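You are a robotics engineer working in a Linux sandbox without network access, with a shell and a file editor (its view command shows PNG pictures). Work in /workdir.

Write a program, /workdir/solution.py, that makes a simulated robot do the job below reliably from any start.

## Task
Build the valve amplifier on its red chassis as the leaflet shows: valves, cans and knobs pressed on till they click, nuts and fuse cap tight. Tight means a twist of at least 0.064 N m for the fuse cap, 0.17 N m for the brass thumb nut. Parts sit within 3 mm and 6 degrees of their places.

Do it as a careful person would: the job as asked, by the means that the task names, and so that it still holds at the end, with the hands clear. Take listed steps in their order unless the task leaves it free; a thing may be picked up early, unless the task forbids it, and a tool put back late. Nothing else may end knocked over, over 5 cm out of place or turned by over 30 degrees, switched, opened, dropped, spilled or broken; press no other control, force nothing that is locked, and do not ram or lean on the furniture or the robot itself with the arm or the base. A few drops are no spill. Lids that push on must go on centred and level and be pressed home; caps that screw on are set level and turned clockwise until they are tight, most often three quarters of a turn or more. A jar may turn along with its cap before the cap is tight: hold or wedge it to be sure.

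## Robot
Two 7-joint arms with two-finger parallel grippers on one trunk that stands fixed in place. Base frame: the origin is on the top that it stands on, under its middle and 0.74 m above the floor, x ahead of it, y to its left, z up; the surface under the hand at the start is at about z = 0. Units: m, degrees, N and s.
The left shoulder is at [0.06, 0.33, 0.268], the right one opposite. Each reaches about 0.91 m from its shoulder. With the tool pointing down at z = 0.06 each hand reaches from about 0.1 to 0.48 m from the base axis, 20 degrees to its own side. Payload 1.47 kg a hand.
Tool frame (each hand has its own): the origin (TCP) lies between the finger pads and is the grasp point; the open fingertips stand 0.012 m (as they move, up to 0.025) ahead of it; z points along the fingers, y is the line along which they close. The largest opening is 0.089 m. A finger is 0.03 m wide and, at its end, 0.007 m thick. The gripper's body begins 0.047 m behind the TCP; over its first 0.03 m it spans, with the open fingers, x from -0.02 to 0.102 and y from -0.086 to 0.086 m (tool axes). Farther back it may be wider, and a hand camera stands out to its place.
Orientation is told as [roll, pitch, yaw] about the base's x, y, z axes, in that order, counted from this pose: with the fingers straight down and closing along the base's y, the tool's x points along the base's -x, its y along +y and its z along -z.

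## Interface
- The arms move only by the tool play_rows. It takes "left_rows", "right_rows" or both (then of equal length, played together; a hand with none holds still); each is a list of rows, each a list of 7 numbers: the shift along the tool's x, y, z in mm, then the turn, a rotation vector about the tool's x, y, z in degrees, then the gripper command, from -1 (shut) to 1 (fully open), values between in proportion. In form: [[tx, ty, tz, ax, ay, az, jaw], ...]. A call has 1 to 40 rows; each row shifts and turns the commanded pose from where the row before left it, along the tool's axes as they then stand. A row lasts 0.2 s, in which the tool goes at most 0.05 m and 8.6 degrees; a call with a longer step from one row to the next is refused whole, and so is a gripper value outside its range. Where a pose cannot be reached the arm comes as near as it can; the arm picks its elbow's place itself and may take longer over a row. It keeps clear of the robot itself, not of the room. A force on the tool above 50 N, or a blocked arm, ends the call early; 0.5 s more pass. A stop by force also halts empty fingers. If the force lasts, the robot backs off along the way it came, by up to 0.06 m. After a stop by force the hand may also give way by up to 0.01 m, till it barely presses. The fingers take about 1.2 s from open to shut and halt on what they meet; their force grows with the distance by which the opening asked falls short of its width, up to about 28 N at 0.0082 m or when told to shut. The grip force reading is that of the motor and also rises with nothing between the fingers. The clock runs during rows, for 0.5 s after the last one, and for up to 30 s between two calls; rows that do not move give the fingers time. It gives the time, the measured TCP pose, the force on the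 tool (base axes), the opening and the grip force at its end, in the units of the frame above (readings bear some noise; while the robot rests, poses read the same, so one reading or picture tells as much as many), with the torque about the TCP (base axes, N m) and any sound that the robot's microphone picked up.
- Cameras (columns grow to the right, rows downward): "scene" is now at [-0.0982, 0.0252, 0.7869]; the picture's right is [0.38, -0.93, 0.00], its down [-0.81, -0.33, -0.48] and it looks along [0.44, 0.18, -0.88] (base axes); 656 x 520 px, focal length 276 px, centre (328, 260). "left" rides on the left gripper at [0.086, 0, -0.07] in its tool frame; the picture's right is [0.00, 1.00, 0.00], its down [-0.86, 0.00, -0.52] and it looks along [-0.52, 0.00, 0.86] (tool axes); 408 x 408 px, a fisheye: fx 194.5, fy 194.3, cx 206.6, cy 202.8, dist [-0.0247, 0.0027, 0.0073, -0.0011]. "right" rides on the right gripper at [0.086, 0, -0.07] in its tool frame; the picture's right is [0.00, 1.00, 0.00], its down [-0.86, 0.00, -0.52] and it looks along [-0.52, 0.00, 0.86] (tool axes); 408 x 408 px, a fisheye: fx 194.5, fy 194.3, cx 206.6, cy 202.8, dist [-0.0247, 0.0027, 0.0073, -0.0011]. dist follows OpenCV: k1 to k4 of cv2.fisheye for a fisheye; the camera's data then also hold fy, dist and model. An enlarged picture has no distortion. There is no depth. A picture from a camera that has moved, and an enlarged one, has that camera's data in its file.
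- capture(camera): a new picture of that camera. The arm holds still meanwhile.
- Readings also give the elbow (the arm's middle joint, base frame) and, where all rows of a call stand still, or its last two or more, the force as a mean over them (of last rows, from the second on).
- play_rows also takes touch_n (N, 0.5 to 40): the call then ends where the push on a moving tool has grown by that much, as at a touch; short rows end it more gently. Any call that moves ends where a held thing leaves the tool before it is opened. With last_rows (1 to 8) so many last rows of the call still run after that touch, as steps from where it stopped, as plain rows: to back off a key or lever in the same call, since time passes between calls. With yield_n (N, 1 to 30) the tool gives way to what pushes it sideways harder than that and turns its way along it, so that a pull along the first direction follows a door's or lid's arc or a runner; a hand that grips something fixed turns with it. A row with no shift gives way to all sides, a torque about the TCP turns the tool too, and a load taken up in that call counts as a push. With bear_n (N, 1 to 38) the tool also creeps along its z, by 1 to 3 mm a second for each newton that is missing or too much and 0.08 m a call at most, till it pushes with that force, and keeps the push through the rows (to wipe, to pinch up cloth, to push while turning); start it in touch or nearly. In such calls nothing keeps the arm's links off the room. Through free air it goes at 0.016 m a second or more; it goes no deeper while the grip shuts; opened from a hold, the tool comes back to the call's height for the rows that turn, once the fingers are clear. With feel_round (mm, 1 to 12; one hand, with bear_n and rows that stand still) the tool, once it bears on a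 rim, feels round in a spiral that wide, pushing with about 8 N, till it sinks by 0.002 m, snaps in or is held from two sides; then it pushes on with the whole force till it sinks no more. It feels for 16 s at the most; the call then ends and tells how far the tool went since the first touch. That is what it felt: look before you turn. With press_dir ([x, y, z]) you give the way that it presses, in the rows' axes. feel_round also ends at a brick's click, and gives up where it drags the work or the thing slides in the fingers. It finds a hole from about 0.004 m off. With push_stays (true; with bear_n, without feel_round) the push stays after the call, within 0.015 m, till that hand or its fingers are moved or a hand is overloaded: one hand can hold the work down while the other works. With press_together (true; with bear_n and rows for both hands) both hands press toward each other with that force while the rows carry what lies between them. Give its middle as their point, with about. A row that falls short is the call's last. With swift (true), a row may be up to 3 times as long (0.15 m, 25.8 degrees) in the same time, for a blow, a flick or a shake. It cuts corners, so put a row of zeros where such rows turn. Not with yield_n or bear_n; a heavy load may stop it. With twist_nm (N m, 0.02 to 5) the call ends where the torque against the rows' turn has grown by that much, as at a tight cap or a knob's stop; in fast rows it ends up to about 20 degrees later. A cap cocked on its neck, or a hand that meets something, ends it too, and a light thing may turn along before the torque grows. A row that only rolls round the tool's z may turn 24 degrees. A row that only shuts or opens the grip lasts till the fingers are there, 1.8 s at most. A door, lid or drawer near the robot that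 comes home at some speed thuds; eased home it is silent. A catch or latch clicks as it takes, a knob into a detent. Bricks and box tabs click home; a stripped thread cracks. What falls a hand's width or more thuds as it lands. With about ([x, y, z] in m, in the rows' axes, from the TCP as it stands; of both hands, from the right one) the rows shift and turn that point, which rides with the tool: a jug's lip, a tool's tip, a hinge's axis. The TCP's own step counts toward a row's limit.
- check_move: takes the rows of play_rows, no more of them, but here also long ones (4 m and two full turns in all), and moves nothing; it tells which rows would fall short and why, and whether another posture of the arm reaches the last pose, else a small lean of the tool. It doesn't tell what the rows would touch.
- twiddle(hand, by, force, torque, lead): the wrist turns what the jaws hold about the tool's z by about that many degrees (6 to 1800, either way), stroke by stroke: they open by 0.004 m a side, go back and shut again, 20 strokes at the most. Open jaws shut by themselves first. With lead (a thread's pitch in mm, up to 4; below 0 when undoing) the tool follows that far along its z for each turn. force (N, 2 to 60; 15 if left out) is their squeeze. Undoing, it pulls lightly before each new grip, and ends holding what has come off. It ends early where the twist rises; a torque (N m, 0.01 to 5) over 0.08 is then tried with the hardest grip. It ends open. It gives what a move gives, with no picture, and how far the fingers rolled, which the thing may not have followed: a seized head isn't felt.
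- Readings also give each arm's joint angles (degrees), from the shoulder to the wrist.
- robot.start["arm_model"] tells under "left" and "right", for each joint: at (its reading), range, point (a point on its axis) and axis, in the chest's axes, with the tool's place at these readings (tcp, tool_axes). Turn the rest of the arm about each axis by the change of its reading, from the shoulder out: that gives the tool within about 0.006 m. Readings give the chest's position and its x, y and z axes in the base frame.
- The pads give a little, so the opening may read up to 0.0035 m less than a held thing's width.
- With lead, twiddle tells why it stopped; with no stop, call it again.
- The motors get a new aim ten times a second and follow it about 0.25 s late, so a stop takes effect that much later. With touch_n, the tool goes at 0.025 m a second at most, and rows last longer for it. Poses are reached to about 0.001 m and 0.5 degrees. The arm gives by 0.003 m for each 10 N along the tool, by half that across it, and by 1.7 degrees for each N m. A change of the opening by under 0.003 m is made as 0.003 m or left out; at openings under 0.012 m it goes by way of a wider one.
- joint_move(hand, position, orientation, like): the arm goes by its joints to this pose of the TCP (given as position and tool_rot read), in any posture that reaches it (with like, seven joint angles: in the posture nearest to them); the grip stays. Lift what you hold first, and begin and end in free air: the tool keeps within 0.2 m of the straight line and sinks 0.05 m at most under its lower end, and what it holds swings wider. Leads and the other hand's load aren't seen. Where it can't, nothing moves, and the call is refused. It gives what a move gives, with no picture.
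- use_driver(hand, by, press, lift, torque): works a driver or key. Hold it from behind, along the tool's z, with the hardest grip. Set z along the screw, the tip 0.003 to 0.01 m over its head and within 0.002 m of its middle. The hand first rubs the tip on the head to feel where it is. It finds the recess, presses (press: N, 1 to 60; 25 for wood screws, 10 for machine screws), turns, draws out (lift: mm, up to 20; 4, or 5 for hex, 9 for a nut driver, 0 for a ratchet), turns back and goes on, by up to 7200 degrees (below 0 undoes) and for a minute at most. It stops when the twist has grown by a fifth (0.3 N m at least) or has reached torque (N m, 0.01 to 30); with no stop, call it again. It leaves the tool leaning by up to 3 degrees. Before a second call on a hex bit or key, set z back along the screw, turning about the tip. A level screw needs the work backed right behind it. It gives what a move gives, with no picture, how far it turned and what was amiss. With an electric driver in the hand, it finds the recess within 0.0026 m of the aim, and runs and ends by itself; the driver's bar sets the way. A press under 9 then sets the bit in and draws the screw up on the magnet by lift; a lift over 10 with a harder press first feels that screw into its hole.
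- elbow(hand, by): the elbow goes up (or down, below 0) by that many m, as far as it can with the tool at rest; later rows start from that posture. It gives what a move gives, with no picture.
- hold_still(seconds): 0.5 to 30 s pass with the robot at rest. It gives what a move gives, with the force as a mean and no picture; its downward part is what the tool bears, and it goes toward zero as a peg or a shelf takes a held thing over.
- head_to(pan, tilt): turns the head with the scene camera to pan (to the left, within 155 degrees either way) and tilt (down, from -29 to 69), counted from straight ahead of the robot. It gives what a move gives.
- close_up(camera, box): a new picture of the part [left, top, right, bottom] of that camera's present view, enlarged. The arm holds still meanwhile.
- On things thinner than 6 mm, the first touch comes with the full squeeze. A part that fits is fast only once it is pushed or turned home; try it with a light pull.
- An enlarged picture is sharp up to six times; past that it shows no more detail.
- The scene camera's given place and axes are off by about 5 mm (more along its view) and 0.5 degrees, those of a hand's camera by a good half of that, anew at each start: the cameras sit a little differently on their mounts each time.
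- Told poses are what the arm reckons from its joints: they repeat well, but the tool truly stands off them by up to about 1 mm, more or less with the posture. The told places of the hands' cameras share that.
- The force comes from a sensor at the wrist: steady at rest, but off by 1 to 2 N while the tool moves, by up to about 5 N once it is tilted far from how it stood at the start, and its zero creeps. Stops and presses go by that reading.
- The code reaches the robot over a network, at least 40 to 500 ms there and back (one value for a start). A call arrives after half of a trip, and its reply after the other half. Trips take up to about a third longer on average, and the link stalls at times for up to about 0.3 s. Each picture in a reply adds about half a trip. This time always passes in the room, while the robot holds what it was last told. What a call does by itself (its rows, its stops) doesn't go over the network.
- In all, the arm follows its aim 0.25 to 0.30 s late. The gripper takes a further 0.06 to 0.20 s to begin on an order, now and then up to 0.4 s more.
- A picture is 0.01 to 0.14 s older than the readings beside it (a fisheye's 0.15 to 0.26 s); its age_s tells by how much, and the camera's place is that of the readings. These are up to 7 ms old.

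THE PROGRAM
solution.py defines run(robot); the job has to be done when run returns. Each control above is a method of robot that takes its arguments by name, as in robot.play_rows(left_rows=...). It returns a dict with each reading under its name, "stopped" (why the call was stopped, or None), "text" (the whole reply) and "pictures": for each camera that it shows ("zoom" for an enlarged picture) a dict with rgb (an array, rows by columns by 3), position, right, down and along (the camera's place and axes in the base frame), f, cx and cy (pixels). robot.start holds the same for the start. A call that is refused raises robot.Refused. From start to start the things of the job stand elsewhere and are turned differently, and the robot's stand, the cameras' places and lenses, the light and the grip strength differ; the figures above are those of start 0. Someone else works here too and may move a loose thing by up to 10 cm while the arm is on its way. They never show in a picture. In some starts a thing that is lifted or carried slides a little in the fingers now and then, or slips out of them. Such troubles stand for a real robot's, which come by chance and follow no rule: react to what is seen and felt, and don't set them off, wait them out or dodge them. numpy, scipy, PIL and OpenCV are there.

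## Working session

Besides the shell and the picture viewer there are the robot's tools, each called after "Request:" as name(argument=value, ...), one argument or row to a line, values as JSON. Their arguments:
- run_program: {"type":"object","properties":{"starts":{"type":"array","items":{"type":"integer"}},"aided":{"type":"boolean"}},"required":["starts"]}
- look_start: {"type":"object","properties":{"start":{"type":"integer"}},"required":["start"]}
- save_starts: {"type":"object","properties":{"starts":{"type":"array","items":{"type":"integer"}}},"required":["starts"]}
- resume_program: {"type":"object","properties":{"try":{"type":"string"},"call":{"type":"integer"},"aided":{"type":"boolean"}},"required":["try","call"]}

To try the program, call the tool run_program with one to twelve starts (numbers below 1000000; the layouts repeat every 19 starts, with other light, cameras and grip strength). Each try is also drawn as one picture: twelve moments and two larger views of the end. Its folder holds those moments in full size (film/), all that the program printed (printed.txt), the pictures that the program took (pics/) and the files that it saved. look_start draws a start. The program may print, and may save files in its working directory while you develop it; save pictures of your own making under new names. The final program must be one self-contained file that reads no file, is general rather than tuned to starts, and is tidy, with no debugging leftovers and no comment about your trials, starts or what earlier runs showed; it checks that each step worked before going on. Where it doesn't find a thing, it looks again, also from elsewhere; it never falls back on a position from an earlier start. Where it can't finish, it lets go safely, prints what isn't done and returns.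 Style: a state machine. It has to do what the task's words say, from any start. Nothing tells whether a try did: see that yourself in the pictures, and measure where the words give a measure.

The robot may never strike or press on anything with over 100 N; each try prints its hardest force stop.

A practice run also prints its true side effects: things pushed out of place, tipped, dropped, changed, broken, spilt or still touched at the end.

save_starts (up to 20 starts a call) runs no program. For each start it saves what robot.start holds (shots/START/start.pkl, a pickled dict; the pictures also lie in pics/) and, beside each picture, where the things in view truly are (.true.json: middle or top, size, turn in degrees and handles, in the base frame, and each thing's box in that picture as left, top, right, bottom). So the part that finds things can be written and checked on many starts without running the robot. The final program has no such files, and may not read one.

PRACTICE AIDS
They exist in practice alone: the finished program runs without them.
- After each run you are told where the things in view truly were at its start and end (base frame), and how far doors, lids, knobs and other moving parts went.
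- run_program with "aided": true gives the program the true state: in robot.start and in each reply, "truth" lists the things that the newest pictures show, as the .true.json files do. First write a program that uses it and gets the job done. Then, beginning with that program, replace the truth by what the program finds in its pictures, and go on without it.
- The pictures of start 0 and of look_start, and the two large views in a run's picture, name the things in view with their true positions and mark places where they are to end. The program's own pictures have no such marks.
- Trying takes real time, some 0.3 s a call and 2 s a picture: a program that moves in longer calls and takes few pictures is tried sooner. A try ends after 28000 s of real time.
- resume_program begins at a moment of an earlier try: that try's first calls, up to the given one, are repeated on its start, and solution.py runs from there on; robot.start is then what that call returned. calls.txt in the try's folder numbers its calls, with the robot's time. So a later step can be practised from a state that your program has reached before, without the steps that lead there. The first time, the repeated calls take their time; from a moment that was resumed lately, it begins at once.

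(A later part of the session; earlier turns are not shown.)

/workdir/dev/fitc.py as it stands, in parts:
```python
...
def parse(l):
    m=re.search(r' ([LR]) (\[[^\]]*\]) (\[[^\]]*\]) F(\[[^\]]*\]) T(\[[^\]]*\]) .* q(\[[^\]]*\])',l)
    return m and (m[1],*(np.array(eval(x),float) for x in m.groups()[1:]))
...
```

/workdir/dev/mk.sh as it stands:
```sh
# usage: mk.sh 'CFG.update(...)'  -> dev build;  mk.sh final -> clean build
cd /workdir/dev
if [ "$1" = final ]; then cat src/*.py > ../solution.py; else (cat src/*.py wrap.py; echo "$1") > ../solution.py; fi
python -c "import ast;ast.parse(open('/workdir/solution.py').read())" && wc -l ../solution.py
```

```bash
cd /workdir; ls; ls dev dev/src; wc -l dev/src/*; ls runs | tail -5
```

```text
dev
pics
runs
shots
solution.py
start0
dev:
a1.py
a2.py
b1.py
base.py
bench100.pkl
bench101.pkl
bench102.pkl
bench103.pkl
bench104.pkl
bench105.pkl
bench106.pkl
bench107.pkl
bench108.pkl
bench109.pkl
bench110.pkl
bench111.pkl
bench112.pkl
bench113.pkl
bench114.pkl
bench115.pkl
bench116.pkl
bench117.pkl
bench118.pkl
both.sh
brief.sh
c1.py
c2.py
c3.py
cal.pkl
carve.py
dbg.py
e1.py
e2.py
e3.py
e4.py
e5.py
e6.py
e7.py
ed.py
exp1.py
expA.py
expC.py
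f.sh
f1.py
f2.py
f3.py
f4.py
feas.py
fitc.py
g1.py
g2.py
g3.py
geo1.py
gp.py
h1.py
h2.py
h3.py
h4.py
h5.py
i1.py
i2.py
i3.py
k0.py
k1.py
kin.py
lib.py
log.sh
mk.sh
mont.py
p1.py
p2.py
p3.py
pic.py
r1.py
s1.py
s2.py
sim.py
src
src_028
src_030
src_035
src_039
st.py
stat1.py
stat2.py
stat3.py
stat4.py
stat5.py
stat6.py
strip.py
t1.py
t2.py
t9.py
t_survey.py
tsum.sh
v1.py
v2.py
v3.py
v4.py
w1.py
w2.py
w3.py
w4.py
w5.py
w6.py
wrap.py
x.py

dev/src:
00_head.py
10_robot.py
20_chassis.py
30_parts.py
35_vision.py
40_bench.py
50_motion.py
55_eyes.py
60_plan.py
70_job.py
   146 dev/src/00_head.py
   252 dev/src/10_robot.py
   128 dev/src/20_chassis.py
   214 dev/src/30_parts.py
   255 dev/src/35_vision.py
   147 dev/src/40_bench.py
   267 dev/src/50_motion.py
   138 dev/src/55_eyes.py
   347 dev/src/60_plan.py
   492 dev/src/70_job.py
  2386 total
039_start343
039_start345
039_start347
039_start348
039_start350
```

```bash
cd /workdir/dev/src; cat 00_head.py 50_motion.py
```

```text
"""Builds the valve amplifier in the order of its leaflet.

The hand cameras find the chassis and the loose parts. Each part is picked up, passed to the other
hand if it does not stand upright, felt into its place and pressed or screwed home.
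Lengths are in metres, except in the tables marked mm; angles are in degrees.
"""
import itertools
from contextlib import suppress
from dataclasses import dataclass, replace
from enum import Enum, auto
from functools import cache, cached_property, partial, reduce

import cv2
import numpy as np
from scipy.optimize import least_squares
from scipy.spatial import cKDTree
from scipy.spatial.transform import Rotation

MM = 1e-3
UP = np.array([0.0, 0.0, 1.0])
OTHER = {"left": "right", "right": "left"}


class Setback(Exception):
    """A step did not work out, and the state machine has to recover."""


# ---------------------------------------------------------------------------------------------- geometry

def unit(v):
    v = np.asarray(v, float)
    return v / np.maximum(np.linalg.norm(v, axis=-1, keepdims=True), 1e-12)


def rotation(vector):
    return Rotation.from_rotvec(vector, degrees=True).as_matrix()


def rotation_vector(R):
    return Rotation.from_matrix(R).as_rotvec(degrees=True)


def heading(angle):
    angle = np.radians(angle)
    return np.stack([np.cos(angle), np.sin(angle), np.zeros_like(angle)], -1)


def bearing(v):
    return np.degrees(np.arctan2(v[..., 1], v[..., 0]))


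def wrap(angle):
    return (angle + 180) % 360 - 180


def angle_between(a, b):
    return np.degrees(np.arccos(np.clip(np.sum(a * b, -1), -1, 1)))


def frame(z, x=None):
    """Axes with the given z, and with x as near as can be to the given one (by default a level one)."""
    z = unit(z)
    x = np.cross(UP, z) + [1e-6, 0, 0] if x is None else np.asarray(x, float)
    x = unit(x - np.sum(x * z, -1, keepdims=True) * z)
    return np.stack(np.broadcast_arrays(x, np.cross(z, x), z), -1)


def grid(*axes):
    """All combinations of the given values, one column for each."""
    return [a.ravel() for a in np.meshgrid(*axes, indexing="ij")]


@dataclass
class Solid:
    """A box, or a cylinder along its own z."""
    centre: np.ndarray
    axes: np.ndarray
    half: np.ndarray
    round: bool = False

    @property
    def top(self):
        return self.centre[2] + np.abs(self.axes[2]) @ self.half

    def distance(self, points):
        x, y, z = np.abs(np.tensordot(self.axes, points - self.centre, (0, -1)))
        x, y = (-1.0, np.sqrt(x * x + y * y)) if self.round else (x, y)
        over = [x - self.half[0], y - self.half[1], z - self.half[2]]
        return np.sqrt(sum(np.maximum(each, 0) ** 2 for each in over)) + np.minimum(reduce(np.maximum, over), 0)

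    def surface(self, step):
        """Points on its skin, about a step apart."""
        x, y, z = (np.linspace(-h, h, int(2 * h / step) + 2) for h in self.half)
        if self.round:
            angle, z = grid(np.linspace(0, 360, max(8, int(6.3 * self.half[0] / step)), endpoint=False), z)
            local = self.half[0] * heading(angle) + z[:, None] * UP
        else:
            local = np.stack(grid(x, y, z), 1)
            local = local[np.isclose(np.abs(local), self.half).any(1)]
        return local @ self.axes.T + self.centre


def box(centre, size, yaw=0.0):
    return Solid(np.array(centre, float), rotation(yaw * UP), np.array(size) / 2)


def rod(start, end, radius):
    start, end = np.array(start, float), np.array(end, float)
    half = np.array([radius, radius, np.linalg.norm(end - start) / 2])
    return Solid((start + end) / 2, frame(end - start), half, True)


def placed(points, p, R):
    """Points given in tool axes, as they stand at each of the poses."""
    return points @ np.swapaxes(R, -1, -2) + p[..., None, :]


def clearance(points, solids):
    return np.min([solid.distance(points) for solid in solids], 0)


def bunched(points):
    """The points in equal bunches of near neighbours."""
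    bunches = np.resize(points, (1, 1 << len(points).bit_length(), 3))
    while bunches.shape[1] > 64:
        widest = np.ptp(bunches, axis=1).argmax(1)[:, None, None]
        order = np.argsort(np.take_along_axis(bunches, widest, 2), 1)
        bunches = np.take_along_axis(bunches, order, 1).reshape(2 * len(bunches), -1, 3)
    return bunches


def gaps(points, p, R, solids, limit):
    """For each pose, the least distance of the points (tool axes) from the solids, up to the limit."""
    bunches = bunched(points)
    middles = bunches.mean(1)
    radii = np.linalg.norm(bunches - middles[:, None], axis=2).max(1)
    middles, least = placed(middles, p, R), np.full(len(p), limit)
    low, high = middles.min(0, initial=9), middles.max(0, initial=-9)
    for solid in solids:
        reach = np.abs(solid.axes) @ solid.half + limit + radii[:, None]
        some = np.flatnonzero(((low < solid.centre + reach) & (high > solid.centre - reach)).all(1))
        pose, k = np.nonzero((solid.distance(middles[:, some]) - radii[some] < least[:, None]) & (least[:, None] > -0.005))
        np.minimum.at(least, pose, solid.distance(placed(bunches[some[k]], p[pose], R[pose])).min(1))
    return least


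# ---------------------------------------------------------------------------------------------- getting about

NO_POINTS = np.zeros((0, 3))
FAIRWAY = 0.32   # the x at which there is the most room between the robot and the back of the bench
CEILING = 0.42   # the height above which the hands do not go
TUCK = 25        # the first joint's angle in an arm that is tucked in


def stacked(poses):
    return np.array([p for p, _ in poses]), np.array([R for _, R in poses])


def upward(R):
    """The steepest way up that leads out between the fingers."""
    return unit(UP - R[..., 2:, 1] * R[..., 1])


def lifted(pose, by):
    return pose[0] + by * upward(pose[1]), pose[1]


def drawn_back(pose, by):
    return pose[0] - by * pose[1][:, 2], pose[1]


def swung(pose, pivot, angles):
    """The pose turned clockwise by each of the angles about an upright line."""
    return [(pivot + turn @ (pose[0] - pivot), turn @ pose[1]) for turn in rotation(-np.outer(angles, UP))]


class Mover:
    """Takes the hands from place to place, clear of everything that is known to stand on the bench."""

    def __init__(self, rig, bench):
        self.rig, self.bench = rig, bench
        self.load = {hand: NO_POINTS for hand in OTHER}   # the skin of what each hand holds, in tool axes

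    def park_pose(self, hand):
        direction, distance, height = PARK[hand]
        return self.rig.arms[hand].foot + distance * heading(direction) + height * UP, pointing_down(direction)

    def parked(self, hand):
        return np.linalg.norm(self.rig.pose(hand)[0] - self.park_pose(hand)[0]) < 0.02

    def wound_up(self, hand):
        return abs(self.rig.joints(hand)[2]) > 45

    def parked_joints(self, hand, tucked=False):
        """An arm that is tucked in has its shoulder turned clockwise, so that its housing points away from the work."""
        q = self.rig.arms[hand].solve(*stacked([self.park_pose(hand)]))[0][0]
        if tucked:
            q[0], q[2] = TUCK, q[0] - TUCK
        return q

    def needs_tuck(self, hand, point):
        """Whether the point is so close to the other arm's foot that the hand only gets there with that arm tucked in."""
        return hand == "right" and np.linalg.norm((point - self.rig.arms["left"].foot)[:2]) < 0.21

    def obstacles(self, hand, but=None, point=None):
        """What stands on the bench, and the other arm as it stands while the hand works (at the point)."""
        other, tucked = OTHER[hand], point is not None and self.needs_tuck(hand, point)
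        q = self.rig.joints(other) if self.parked(other) and not tucked else self.parked_joints(other, tucked)
        return self.bench.solids(but) + self.rig.arms[other].links(q)

    def skin(self, hand):
        return np.vstack([hand_points(max(self.rig.jaws[hand], self.rig.opening(hand))), self.load[hand]])

    def sweep(self, hand, start, end):
        """Poses from one to another by way of evenly turning joints, which keeps within the joints' limits;
        but the way neither sags nor bulges toward the back of the bench."""
        arm = self.rig.arms[hand]
        q, ease = arm.solve(*stacked([start, end]))
        if ease[1] < -20:
            return None
        roll = self.rig.joints(hand)[6]
        q[0, 6] = roll + wrap(q[0, 6] - roll)
        for count in range(1, 80):
            share = np.linspace(0, 1, count + 1)
            p, R = arm.forward(q[0] + share[:, None] * (q[1] - q[0]))[:2]
            chord = np.linspace(p[0], p[-1], count + 1)
            p[:, 0], p[:, 2] = np.minimum(p[:, 0], np.maximum(chord[:, 0], FAIRWAY)), np.maximum(p[:, 2], chord[:, 2])
            turns = np.linalg.norm(rotation_vector(R[1:] @ np.swapaxes(R[:-1], 1, 2)), axis=1)
            if np.linalg.norm(np.diff(p, axis=0), axis=1).max() < 0.075 and turns.max() < 20:
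                return [*zip(p[1:-1], R[1:-1]), end]
        return None

    def raised(self, hand, pose, points, height):
        """The pose lifted until all the points are above the height, and drawn in as far as reach demands."""
        p, R = pose
        arm = self.rig.arms[hand]
        lift = max(0.0, height - placed(points, p, R)[:, 2].min())
        options = p + lift * UP + np.linspace(0, lift, 8)[:, None] * unit((arm.foot - p) * [1, 1, 0])
        ease = arm.solve(options, np.tile(R, (8, 1, 1)))[1]
        return options[np.argmax(ease > 0)], R

    def load_room(self, hand, poses):
        """The least room between a hand's load and the arms. The controller does not know of the load."""
        if not len(self.load[hand]):
            return np.inf
        arm, (p, R) = self.rig.arms[hand], stacked(poses)
        others = self.rig.arms[OTHER[hand]].links(self.rig.joints(OTHER[hand]))
        return min(clearance(points, others + arm.links(q)[:2]).min()
                   for points, q in zip(placed(self.load[hand][::3], p, R), arm.solve(p, R)[0]))

    def route(self, hand, goal, detour, beside):
        """A clear way to the goal (up, across and down, as low as the things on the bench allow), or None.
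        The way across is drawn toward the fairway by the share of the detour."""
        start, points, solids = self.rig.pose(hand), self.skin(hand), [*self.bench.solids(), *beside]
        at_ends = room(points, *stacked([start, goal]), solids).min() - 0.002
        for height in (0.07, 0.12, 0.175, 0.22, 0.29):
            high_start, high_goal = high = [self.raised(hand, pose, points, height) for pose in (start, goal)]
            wide_start, wide_goal = ((p + [detour * (FAIRWAY - p[0]), 0, 0], R) for p, R in high)
            across = self.sweep(hand, wide_start, wide_goal)
            if across is None:
                continue
            if detour:
                across = legs(high_start, [wide_start], 0.05) + across + legs(wide_goal, [high_goal], 0.05)
            level = [pose for a, b in itertools.pairwise([high_start, *across]) for pose in line(a, b, 0.02, 7)]
            upright = line(start, high_start, 0.015, 8) + line(high_goal, goal, 0.015, 8)
            if (room(points, *stacked(level), solids).min() >= (0.012 if height < 0.175 else min(0.012, at_ends))
                    and room(points, *stacked(upright), solids).min() >= min(0.003, at_ends)
                    and self.load_room(hand, level + upright) >= min(0, self.load_room(hand, [start]) - 0.002)):
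                up = legs(start, [high_start], 0.05) if high_start[0][2] > start[0][2] else []
                down = [high_goal] + line(high_goal, goal, 0.05, 8) if high_goal[0][2] > goal[0][2] else []
                return up + across + down + [goal]
        return None

    def travel(self, hand, goal, later=(), beside=()):
        """Takes the most direct of the clear ways in which the controller finds nothing amiss. Tells whether there was one."""
        for detour in (0, 0.4, 1):
            path = self.route(hand, goal, detour, beside)
            if path and self.rig.reaches(hand, path + legs(goal, later)):
                stopped = self.rig.follow(hand, path, swift=True)
                p, R = self.rig.pose(hand)
                if stopped or np.linalg.norm(p - goal[0]) > 0.008 or np.abs(R - goal[1]).max() > 0.06:
                    raise Setback(f"the {hand} hand did not get there: {stopped or 'out of reach'}")
                return True
        return False

    def hand_solids(self, hand):
        """Roughly the room that a hand and its load take up."""
        bunches = bunched(placed(self.skin(hand), *self.rig.pose(hand)))
        return [box((bunch.min(0) + bunch.max(0)) / 2, np.ptp(bunch, axis=0)) for bunch in bunches]

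    def park(self, hand):
        """Takes a hand to its parking place; from high up by its joints, if there is no other way."""
        rig, goal = self.rig, self.park_pose(hand)
        if not self.parked(hand) and not self.travel(hand, goal, beside=self.hand_solids(OTHER[hand])):
            rig.move(hand, *self.raised(hand, rig.pose(hand), self.skin(hand), 0.22))
            rig.move_by_joints(hand, goal, self.parked_joints(hand))

    def park_both(self):
        """Parks the hands, an empty one first."""
        for hand in sorted(OTHER, key=lambda hand: len(self.load[hand])):
            self.park(hand)

    def set_posture(self, hand, tucked=False):
        """Puts a parked arm's joints in order; the controller lets the elbow wander as the hand goes about.
        If it finds no way to do that, the raised elbow has to do."""
        rig, q = self.rig, self.parked_joints(hand, tucked)
        sunk = rig.arms[hand].forward(q[None])[2][0, 3, 2] - rig.reading[hand + "_elbow"][2]
        if sunk > 0.03:
            rig.call("elbow", hand=hand, by=float(sunk))
        with suppress(Setback):
            rig.move_by_joints(hand, rig.pose(hand), q)

    def make_room(self, hand, point):
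        """Tucks the other arm in, if the hand is to work at a point that calls for it."""
        other = OTHER[hand]
        if self.needs_tuck(hand, point):
            self.park(other)
            if abs(self.rig.joints(other)[0] - TUCK) > 10:
                self.set_posture(other, True)

    def go(self, hand, goal, later=(), meeting=False):
        """Takes a hand to its goal, if the arm can also go on from there through the later poses.
        The other hand is parked first, unless the two are meeting; so is this one, if its arm is too wound up to go."""
        if not meeting:
            self.park(OTHER[hand])
        for _ in range(2):
            if self.parked(hand) and self.wound_up(hand):
                self.set_posture(hand)
            if self.travel(hand, goal, later, self.hand_solids(OTHER[hand]) if meeting else ()):
                return True
            if self.parked(hand) or not self.wound_up(hand):
                break
            self.park(hand)
        return False

    def feel_way(self, hand, pose):
        """Goes straight to a pose, ready to stop at a touch. Gives the distance by which it fell short, if it did."""
        stopped = self.rig.move(hand, *pose, step=0.003, touch_n=4)
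        short = np.linalg.norm(self.rig.pose(hand)[0] - pose[0])
        return short if stopped or short > 0.003 else 0.0

    def back_off(self, hand):
        """Frees a hand that has no load from what it may grip, and draws it back from the other hand;
        or takes a hand up from whatever it is close to."""
        rig, empty = self.rig, not len(self.load[hand])
        if empty and rig.jaws[hand] == 0:
            rig.grip(hand, min(rig.opening(hand) + 0.008, FULL_OPENING))
        (p, R), points = rig.pose(hand), self.skin(hand)
        if np.linalg.norm(p - rig.pose(OTHER[hand])[0]) < 0.12:
            if empty:
                rig.move(hand, *drawn_back((p, R), 0.08))
        elif (room(points, p[None], R[None], self.bench.solids(), 0.03)[0] < 0.03
              and SHELF.distance(placed(points, p + 0.06 * UP, R)).min() > 0):
            rig.move(hand, *lifted((p, R), 0.06))

    def look_at(self, hand, marks, azimuth, slant, distance, facing=None, strict=4, field=56):
        """Points the hand down where its camera sees the marks from about this side, slant and distance.
        The stricter, the more of those it gives up to have every mark in sight and within the field (degrees)."""
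        arm, camera = self.rig.arms[hand], self.rig.cameras[hand]
        facing = bearing(self.rig.pose(hand)[1][:, 0]) if facing is None else facing
        swing, steep, far, turn = grid(np.arange(-60, 61, 20.0), [2.2, 1, 0.6, 0.2, -1, -2.2], [1, 1.25, 1.6], np.arange(-180, 180, 20.0))
        slants = np.radians(slant * steep)[:, None]
        eyes = marks.mean(0) + distance * far[:, None] * (np.sin(slants) * heading(azimuth + swing) + np.cos(slants) * UP)
        R = pointing_down(facing + turn)
        p = eyes - R @ camera.place
        points, solids, rays = self.skin(hand), self.obstacles(hand), unit((marks - eyes[:, None]) @ R)
        ease = np.where(p[:, 2] < CEILING, arm.solve(p, R)[1], 0)
        behind_hand = cKDTree(unit(points - camera.place)).query(rays)[0] < 0.05
        off_axis = angle_between(rays, camera.axes[:, 2])
        cost = (np.abs(swing) / 50 + 2 * np.abs(1 - steep) + 2 * (far - 1) + np.abs(turn) / 200 + shortfall(ease)
                + (strict * (behind_hand | (off_axis > field)) + (off_axis / 45) ** 3).mean(1))

        def hindrance(rows):
            sight = np.linspace(marks, eyes[rows, None], 40, axis=2)[:, :, 3:]
            blocked = clearance(sight, solids).min(2) < 0
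            return strict * blocked.mean(1) + np.where(room(points, p[rows], R[rows], solids, 0.03) > 0.02, 0, np.inf)

        if not any(self.go(hand, (p[i], R[i])) for i, _ in itertools.islice(best_of(cost, p, R, hindrance), 12)):
            raise Setback("found nowhere to look from")


def room(points, p, R, solids, limit=0.015):
    """For each pose, how much room the bench top and the solids leave round the points (tool axes)."""
    return np.minimum(gaps(points, p, R, solids, limit), (R[:, 2] @ points.T).min(1) + p[:, 2])


def best_of(cost, p, R, extra_cost):
    """Yields (index, total cost) of poses, best first. The extra cost, slow to work out, is only asked for
    where it can matter. A caller who asks for more did not like the last pose, so its likes are put back."""
    total, known = cost.astype(float), np.zeros(len(cost), bool)
    while len(total) and np.isfinite(total.min()):
        best = total.argmin()
        if known[best]:
            yield best, total[best]
            total += 0.7 * ((np.linalg.norm(p - p[best], axis=1) < 0.05) & (np.abs(R - R[best]).max((1, 2)) < 0.3))
            total[best] = np.inf
        else:
            rows = np.argsort(np.where(known, np.inf, total))[:min(60 + known.sum() // 2, 3000)]
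            rows = rows[~known[rows] & np.isfinite(total[rows])]
            total[rows] += extra_cost(rows)
            known[rows] = True


def legs(start, poses, step=0.03):
    """Straight, unhurried legs through the poses, with a halt at the end of each."""
    return [pose for a, b in itertools.pairwise([start, *poses]) for pose in line(a, b, step, 8) + [b]]


def shortfall(ease):
    """The cost of working near the limits of the joints."""
    return np.where(ease < 1, np.inf, np.maximum(0, 1 - ease / 12) ** 2)
```

```bash
cd /workdir/dev/src; cat 70_job.py
```

```text
# ---------------------------------------------------------------------------------------------- the state machine

class State(Enum):
    """Each state is carried out by the method of Job that has its name, which gives the next state."""
    SURVEY = auto()
    CHOOSE = auto()
    SEARCH = auto()
    INSPECT = auto()
    PICK = auto()
    CLEAR_WAY = auto()
    DRAG = auto()
    DECIDE = auto()
    PASS_OVER = auto()
    PUT_DOWN = auto()
    FIT = auto()
    PRESS_ON_TOP = auto()
    TIGHTEN = auto()
    RECOVER = auto()
    FINISH = auto()
    DONE = auto()


PATIENCE = 14      # setbacks in one step before the job is given up
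LIGHT = 3          # N, just enough to keep a part in touch
SPLAY = 0.17 * MM  # how far the arm gives outward for each newton that it presses down with
CIRCLES = np.arange(0, 3.1, 0.6) * MM
SURVEYED = (RECTIFIER, POWER_VALVE, SMALL_VALVE, CAN, GUARD, NUT, CAP, KNOB)


class Job:
    def __init__(self, robot):
        self.rig = Rig(robot)
        self.bench = Bench(self.rig.arms.values())
        self.mover = Mover(self.rig, self.bench)
        self.eyes = Eyes(self.rig, self.bench, self.mover)
        self.to_do = list(LEAFLET)
        self.surveyed = False
        self.setbacks = 0             # in this step
        self.misses = 0               # tries at fitting the part or passing it on since this hand took it
        self.planner = None
        self.part = None              # the loose part that is being gone for
        self.hand = self.hold = None  # who holds it, and how
        self.last_seen = None         # where a part went missing
        self.places = []              # where a missing part is yet to be looked for

    def run(self):
        state = State.SURVEY
        while state is not State.DONE:
            try:
                state = getattr(self, state.name.lower())()
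            except (Setback, ValueError, cv2.error) as setback:
                self.setbacks += 1
                print(f"{self.to_do[0].name if self.to_do else 'finish'}: {setback}")
                state = State.RECOVER if self.setbacks < PATIENCE + 4 else State.DONE
        print("Not done: " + ", ".join(step.name for step in self.to_do) if self.to_do else "The amplifier is built.")

    # ------------------------------------------------------------------ holding and letting go

    def take(self, hand, hold):
        self.hand, self.hold = hand, hold
        self.mover.load[hand] = hold.skin()

    def grips(self, hand, width):
        return -0.005 < self.rig.opening(hand) - width < 0.003

    def check_grip(self):
        if not self.grips(self.hand, self.hold.width):
            raise Setback("the part has slipped")

    def look_at_hold(self):
        """Checks the grip and how the part lies in it. Gives the distance by which the part has slid."""
        self.check_grip()
        before = self.hold.centre
        self.take(self.hand, self.eyes.check_hold(self.hand, self.hold))
        return np.linalg.norm(self.hold.centre - before)

    def let_go(self):
        self.rig.grip(self.hand, min(max(self.hold.width, self.rig.opening(self.hand)) + RELEASE, FULL_OPENING))
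        self.mover.load[self.hand], self.hold = NO_POINTS, None

    def step_done(self):
        self.to_do.pop(0)
        self.setbacks, self.planner, self.last_seen, self.places, self.bench.strictness = 0, None, None, [], 1
        return State.CHOOSE

    # ------------------------------------------------------------------ finding

    def survey(self):
        sightings = [self.eyes.find_chassis()]
        for side in SIDES:
            self.eyes.calibrate(nearer_hand(side), sightings)
            self.eyes.survey(side, 0.22, SURVEYED)
        self.bench.loose += self.bench.in_stands(FUSE)
        self.surveyed, self.setbacks = True, 0
        return State.CHOOSE

    def choose(self):
        if not self.to_do:
            return State.FINISH
        step = self.to_do[0]
        if self.planner is None or self.planner.step is not step:
            self.planner = Planner(self.rig, self.bench, self.mover, step.kind, step)
        if step in self.bench.fitted:
            return State.TIGHTEN
        alike = [part for part in self.bench.loose if part.kind is step.kind]
        if not alike or len(alike) < self.bench.needed(step.kind) and (self.places or self.last_seen is not None):
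            return State.SEARCH
        self.part = max(alike, key=lambda part: part.score + 0.5 * self.bench.over_deck(part.centre))
        return State.INSPECT

    def search(self):
        """Looks for a missing part in one more place: near where it was last, then all over, from new sides each time."""
        bench, kind = self.bench, self.to_do[0].kind
        if not self.places:
            if self.last_seen is None:
                bench.mistaken, bench.strictness = [], max(0.7, bench.strictness - 0.1)
            self.places = [(side, 0.22) for side in (*SIDES, MIDDLE)] + [(bench.chassis.at([0, 0, z + 1]), 0.15) for z in (DECK, TOPS)]
            if self.last_seen is not None:
                self.places.sort(key=lambda place: np.linalg.norm((place[0] - self.last_seen)[:2]))
                self.places.insert(2 * bench.over_deck(self.last_seen), (self.last_seen * [1, 1, 0], 0.13))
            self.places += [(place, 0.22) for place in OUTSKIRTS]
            self.last_seen = None
        self.eyes.survey(*self.places.pop(0), [kind], 60 * self.setbacks)
        if not self.places and not any(part.kind is kind for part in bench.loose):
            raise Setback(f"no {kind.name} was found")
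        return State.CHOOSE

    def inspect(self):
        seen = self.eyes.inspect(self.part)
        if seen is None:
            self.last_seen = self.part.centre
            return State.CHOOSE
        moved, self.part = np.linalg.norm(seen.centre - self.part.centre), seen
        return State.PICK if moved < 0.015 else State.INSPECT

    # ------------------------------------------------------------------ handling

    def pick(self):
        rig, part = self.rig, self.part
        for hand, hold, opening, pose in itertools.islice(self.planner.picks(part), 8):
            self.mover.make_room(hand, part.centre)
            rig.jaws[hand] = opening
            up = upward(pose[1])
            hover = lifted(pose, (part.skin() @ up).max() + 0.012 - (placed(finger_points(opening), *pose) @ up).min())
            if self.mover.go(hand, hover, [pose, lifted(pose, 0.05)]):
                break
        else:
            return State.CLEAR_WAY
        self.planner.tried.append(pose)
        if short := self.mover.feel_way(hand, pose):
            if short > 0.003:
                raise Setback("the fingers met something on their way to the part")
            rig.shift(hand, MM * UP)
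        rig.grip(hand, 0)
        if not self.grips(hand, hold.width):
            part.score = part.kind.sure
            raise Setback("the fingers did not close on the part as they should")
        self.bench.loose.remove(part)
        self.misses, self.planner.origin = 0, self.planner.origin or part
        self.take(hand, hold.as_taken(part, *rig.pose(hand)))
        rig.shift(hand, 0.05 * UP)
        self.check_grip()
        return State.DECIDE

    def clear_way(self):
        """Goes for the neighbour that keeps the fingers from the part, to use it or to put it aside."""
        bench, skin = self.bench, self.part.skin()
        everything = bench.loose
        for other in sorted(everything, key=lambda other: other.distance(skin).min()):
            if other is not self.part and other.distance(skin).min() < 0.05:
                bench.loose = [part for part in everything if part is not other]
                helps = any(self.planner.picks(self.part))
                bench.loose = everything
                if helps and self.setbacks < PATIENCE:
                    if other.kind is not self.part.kind:
                        self.planner = Planner(self.rig, bench, self.mover, other.kind)
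                    self.part, self.setbacks = other, self.setbacks + 1
                    return State.INSPECT
        self.part.score, self.planner.leeway = self.part.kind.sure, min(self.planner.leeway + MM, 0.003)
        if self.planner.leeway > MM and self.setbacks < PATIENCE:
            return State.DRAG
        raise Setback(f"the fingers cannot get at the {self.part.kind.name}")

    def drag(self):
        """Draws a part that the fingers cannot get round out into the open."""
        rig, part = self.rig, self.part
        for hand, pose, shift in self.planner.drags(part):
            self.mover.make_room(hand, part.centre)
            rig.jaws[hand] = 0
            if self.mover.go(hand, lifted(pose, 0.015), [pose, (pose[0] + shift, pose[1])]):
                break
        else:
            raise Setback(f"the {part.kind.name} cannot be drawn out")
        self.planner.tried.append(pose)
        self.mover.feel_way(hand, lifted(pose, -0.005))
        self.hand, (p, R) = hand, rig.pose(hand)
        self.press(LIGHT, rig.rows(hand, line((p, R), (p + shift, R), 0.003, 8)))
        rig.shift(hand, 0.05 * UP)
        part.centre = part.centre + 0.7 * shift
        self.setbacks += 1
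        return State.INSPECT

    def decide(self):
        fitting = self.planner.fittings(self.hand, self.hold)[0]
        passing = self.planner.passing_costs(self.hand, self.hold[None]).min()
        if min(fitting, passing) > self.planner.putting_costs(self.hold) or self.misses >= 3 or self.setbacks >= PATIENCE:
            return State.PUT_DOWN
        return State.FIT if fitting <= passing else State.PASS_OVER

    def pass_over(self):
        """The other hand takes the part by its top, so that it can hold it upright."""
        rig, giver, taker = self.rig, self.hand, OTHER[self.hand]
        self.misses += 1
        for hold, poses in itertools.islice(self.planner.handovers(giver, self.hold), 8):
            rig.jaws[taker] = hold.width + 0.024
            axis = poses[giver][1] @ self.hold.axis
            waiting = poses[taker][0] + 0.07 * axis, poses[taker][1]
            if (self.mover.go(giver, poses[giver], [drawn_back(poses[giver], 0.06)])
                    and self.mover.go(taker, waiting, [poses[taker]], meeting=True)):
                break
        else:
            self.planner.rule_out_passing(giver, self.hold)
            raise Setback("the hands found no way to meet")
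        slid = self.look_at_hold()
        if slid > 0.007 or slid > 0.002 and hold.pad_span()[0] < self.hold.pad_span()[1] + 0.001:
            raise Setback("the part has slid in the fingers")
        part = self.hold.part(*rig.pose(giver))
        p, R = hold.aimed(poses[taker][1], part)
        rig.move(taker, p + (hold.kind.length / 2 - hold.pad_span()[0] + 0.008) * part.axis, R)
        if short := self.mover.feel_way(taker, (p, R)):
            if short > 0.004:
                raise Setback("the second hand met something on its way to the part")
            rig.shift(taker, MM * part.axis)
        rig.grip(taker, 0)
        if not self.grips(taker, hold.width):
            raise Setback("the second hand did not get hold of the part")
        self.let_go()
        self.take(taker, hold.as_taken(part, *rig.pose(taker)))
        self.misses = 0
        rig.move(giver, *drawn_back(rig.pose(giver), 0.06))
        self.check_grip()
        return State.DECIDE

    def put_down(self):
        rig, hand = self.rig, self.hand
        for pose in itertools.islice(self.planner.resting_places(hand, self.hold), 12):
            if self.mover.go(hand, lifted(pose, 0.03), [pose]):
                break
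        else:
            raise Setback("found nowhere to put the part down")
        self.planner.tried.append(pose)
        if self.mover.feel_way(hand, lifted(pose, -0.008)) > 0.02 and self.setbacks < PATIENCE:
            raise Setback("the part met something before it was down")
        self.bench.loose.append(replace(self.hold.part(*rig.pose(hand)), score=self.hold.kind.sure + 1))
        self.let_go()
        rig.move(hand, *lifted(rig.pose(hand), 0.05))
        self.setbacks += 1
        return State.CHOOSE if self.setbacks < PATIENCE else State.FINISH

    # ------------------------------------------------------------------ fitting

    def fit(self):
        rig, hand, step = self.rig, self.hand, self.planner.step
        self.eyes.check_chassis(hand)
        self.mover.make_room(hand, self.bench.seated(step).centre)
        pose = self.reach_place()
        slid = self.look_at_hold()
        pose = self.hold.aimed(pose[1], self.bench.seated(step))
        if slid > 0.003 and not self.planner.has_room(hand, self.hold, pose):
            raise Setback("the part has slid in the fingers")
        self.mover.feel_way(hand, lifted(pose, step.hover - 0.016))
        self.misses, rig.clicked = self.misses + 1, False
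        self.planner.tried.append(pose)
        self.feel_home(pose)
        if step.kind is GUARD:
            self.swing_onto_studs()
        if rig.clicked if step.clicks else self.seated():
            self.let_go()
            return self.leave_fitted()
        if step.kind is KNOB:
            self.look_at_hold()
            if self.in_hole():
                return State.PRESS_ON_TOP
        raise Setback("the part did not go home")

    def press_on_top(self):
        """A knob that is on its shaft, but slides in the fingers before it clicks, is pressed with their shut tips."""
        rig, hand, knob = self.rig, self.hand, self.bench.seated(self.planner.step)
        self.let_go()
        self.bench.loose.append(knob)
        rig.shift(hand, 0.035 * UP)
        rig.grip(hand, 0)
        R = rig.pose(hand)[1]
        tips = finger_points(0) @ R.T
        pose = knob.centre + KNOB.length / 2 * UP - tips[tips[:, 2] < tips[:, 2].min() + MM].mean(0), R
        if not self.mover.feel_way(hand, lifted(pose, 0.008)):
            self.mover.feel_way(hand, pose)
            self.push((23, 30, 38))
        if not rig.clicked:
            raise Setback("the part did not go home")
        self.bench.loose.remove(knob)
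        return self.leave_fitted()

    def leave_fitted(self):
        step = self.planner.step
        self.bench.fitted.append(step)
        self.planner.tried.clear()
        self.rig.shift(self.hand, 0.05 * UP)
        return State.TIGHTEN if step.twist else self.step_done()

    def reach_place(self):
        """Takes the part to just over its place, if need be by way of the parking place. Gives the tool's pose for the seat."""
        hand = self.hand
        for _ in range(2):
            for pose in self.planner.fittings(hand, self.hold)[1]:
                if self.mover.go(hand, lifted(pose, self.planner.step.hover), [lifted(pose, -0.003)]):
                    return pose
            self.mover.park(hand)
        self.planner.rule_out(hand, self.hold)
        raise Setback(f"the {hand} hand cannot get to the place")

    def press(self, force, rows, **options):
        down = [float(v) for v in -UP @ self.rig.pose(self.hand)[1]]
        return self.rig.play(self.hand, rows, bear_n=force, press_dir=down, **options)

    def above_seat(self):
        return self.hold.part(*self.rig.pose(self.hand)).centre[2] - self.planner.step.seat * MM

    def in_hole(self):
        return self.above_seat() < (0.0055 if self.planner.step.clicks else 0.003)

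    def feel_home(self, pose):
        """Sets the part down and tries whether it goes home. Till it does, it is moved round in ever wider circles,
        so lightly that its foot follows; the controller's firmer search, which may tip it, comes last."""
        rig, hand, step = self.rig, self.hand, self.planner.step
        self.press(LIGHT, [rig.row(hand)] * int(step.hover / 0.002))
        for radius in (*CIRCLES, None):
            p, R = rig.pose(hand)
            if radius is None:
                self.press(min(step.push, 8), [rig.row(hand)] * 3, feel_round=4 if self.misses == 1 else 5)
                self.straighten(pose)
            elif radius:
                self.press(LIGHT, rig.rows(hand, [(p + radius * way, R) for way in heading(np.arange(0, 361, 30.0))] + [(p, R)]))
            self.push([step.push])
            if step.clicks and self.in_hole():
                self.push((23, 28) if radius is not None else (23, 28, 33))
            if rig.clicked if step.clicks else self.in_hole():
                return

    def straighten(self, pose):
        """Brings a hand that has strayed in feeling round back over the seat."""
        p, R = self.rig.pose(self.hand)
        strayed = (p - pose[0]) * [1, 1, 0]
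        if np.linalg.norm(strayed) > 0.002:
            self.press(LIGHT, self.rig.rows(self.hand, line((p, R), (p - strayed + MM * unit(strayed), pose[1]), MM, 1)))

    def push(self, forces):
        """Presses with each of the forces in turn, till there is a click or the fingers slide, and then eases off."""
        rig, hand = self.rig, self.hand
        (p, R), before = rig.pose(hand), LIGHT
        inward = unit((rig.arms[hand].foot - p) * [1, 1, 0]) @ R
        for force in (*forces, LIGHT):
            if force != before and (force == LIGHT or not rig.clicked and rig.pose(hand)[0][2] > p[2] - 0.01):
                self.press(force, [rig.row(hand, SPLAY * (force - before) / 2 * inward)] * 2 + [rig.row(hand)])
                before = force

    def seated(self):
        """Whether the held part is in its seat, as the hand feels or, as it may have slid, as the camera sees."""
        self.check_grip()
        seat = self.planner.step.seat
        return self.sits(self.hold, seat) or self.sits(self.eyes.check_hold(self.hand, self.hold), seat)

    def sits(self, hold, height):
        """Whether a part that is held so stands straight in its place, at this height in mm.
        The guard and the fuse cannot go lower than their seats; if they seem to, they have only slid in the fingers."""
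        part, seated = hold.part(*self.rig.pose(self.hand)), self.bench.seated(self.planner.step)
        return ((-0.01 if hold.kind in (GUARD, FUSE) else -0.0035) < part.centre[2] - height * MM < 0.0035
                and np.linalg.norm((part.centre - seated.centre)[:2]) < 0.006 and abs(part.axis @ seated.axis) > 0.98)

    def swing_onto_studs(self):
        """With one end on its stud, the guard is swung to and fro about it till the other end drops too."""
        for post in POSTS:
            if not self.in_hole():
                self.swing(self.bench.chassis.at([*post, 0]), 0.2 * np.r_[1:4, 4:-5:-1, -2, 0], self.planner.step.push)

    def swing(self, pivot, angles, force, **options):
        return self.press(force, self.rig.rows(self.hand, swung(self.rig.pose(self.hand), pivot, angles)), **options)

    def reach_for_turning(self):
        """Puts open fingers round the part. Gives their hold on it, and where and how long their strokes are."""
        rig = self.rig
        self.eyes.check_chassis(self.hand)
        for hand, hold, start, angle in itertools.islice(self.planner.strokes(), 30):
            centre = hold.part(*start).centre
            self.mover.make_room(hand, centre)
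            rig.jaws[hand] = hold.width + RELEASE
            if self.mover.go(hand, lifted(start, 0.025), swung(start, centre, np.linspace(0, angle, 4))):
                self.hand = hand
                self.planner.tried.append(start)
                if self.mover.feel_way(hand, start) > 0.003:
                    raise Setback("the fingers met something on their way to the part")
                return hold, start, angle
        raise Setback("no hand can get at the part to turn it")

    def tighten(self):
        """Turns the part clockwise stroke by stroke, bearing lightly on it, till it is felt to stand the twist."""
        hold, start, angle = self.reach_for_turning()
        rig, hand, step = self.rig, self.hand, self.planner.step
        stiff, tight, total = False, False, 0
        while not tight and total < 3600:
            slack = self.twist(hold)
            rig.grip(hand, 0)
            if not self.grips(hand, hold.width):
                self.bench.fitted.remove(step)
                self.last_seen = rig.pose(hand)[0]
                raise Setback("the part is not in its place")
            if stiff:
                stiff, tight = False, self.winds_up(hold, min(angle, 30), slack + step.twist)
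            else:
                angles = np.linspace(0, angle, int(angle / 8.3) + 2)[1:]
                stiff = self.swing(hold.part(*rig.pose(hand)).centre, angles, 4, twist_nm=step.twist)
            if not tight:
                start, turned = self.swing_back(hold, start, 22 if angle > 100 else 8)
                total += max(turned, 10)
        self.hold = hold
        home = tight and self.sits(self.eyes.check_hold(hand, hold), step.seat - step.thread)
        self.let_go()
        rig.shift(hand, 0.04 * UP)
        if not home:
            raise Setback("the part is not screwed home")
        return self.step_done()

    def twist(self, hold):
        """The torque that the wrist reads about the axis of a part that is held so."""
        rig, R = self.rig, self.rig.pose(self.hand)[1]
        return (rig.torque(self.hand) @ R - np.cross(hold.centre, rig.force(self.hand) @ R)) @ hold.axis

    def winds_up(self, hold, angle, twist):
        """Turns on by little steps, for the angle at most. Tells whether the part then stands the twist at rest."""
        for _ in range(int(angle / 1.5)):
            pose = self.rig.pose(self.hand)
            self.rig.follow(self.hand, swung(pose, hold.part(*pose).centre, [1.5] * 3))
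            if self.twist(hold) > twist:
                return True
        return False

    def swing_back(self, hold, start, pace):
        """Opens the fingers and takes them back to the start of a stroke, which is moved along their closing line
        to where the part has drawn them. Gives that start, and the angle of the stroke."""
        rig, hand = self.rig, self.hand
        p, R = rig.pose(hand)
        start = start[0] + R[:, 1] * ((hold.part(p, R).centre - hold.part(*start).centre) @ R[:, 1]), start[1]
        turned = (bearing(start[1][:, 1]) - bearing(R[:, 1]) + 10) % 360 - 10
        rig.grip(hand, hold.width + RELEASE)
        angles = np.linspace(0, -turned, int(abs(turned) / pace) + 2)[1:]
        rig.follow(hand, swung(rig.pose(hand), hold.part(*rig.pose(hand)).centre, angles), swift=True)
        rig.move(hand, *start)
        return start, turned

    # ------------------------------------------------------------------ troubles, and the end

    def recover(self):
        """Frees both hands, and goes on from how things stand; every third time, from the parking places."""
        rig = self.rig
        if self.hold is not None and rig.grip(self.hand, 0) < 0.0012:
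            self.last_seen, self.places = rig.pose(self.hand)[0], []
            self.let_go()
        for hand in sorted(OTHER, key=lambda hand: hand == self.hand):
            if not self.mover.parked(hand):
                self.mover.back_off(hand)
        if self.setbacks % 3 == 0:
            self.mover.park_both()
        if self.surveyed and self.bench.lost and self.setbacks < PATIENCE:
            self.eyes.find_chassis()
        if self.hold is not None:
            if not self.grips(self.hand, self.hold.width):
                return State.PUT_DOWN
            self.look_at_hold()
            return State.DECIDE
        if self.setbacks >= PATIENCE or not self.to_do:
            return State.FINISH
        return State.CHOOSE if self.surveyed else State.SURVEY

    def finish(self):
        self.mover.park_both()
        return State.DONE


def run(robot):
    Job(robot).run()
```

```bash
cd /workdir; bash dev/mk.sh 'CFG.update(bad=14,tmax=2700)'; python -c "import ast;ast.parse(open('solution.py').read())"
```

```text
2495 ../solution.py
```

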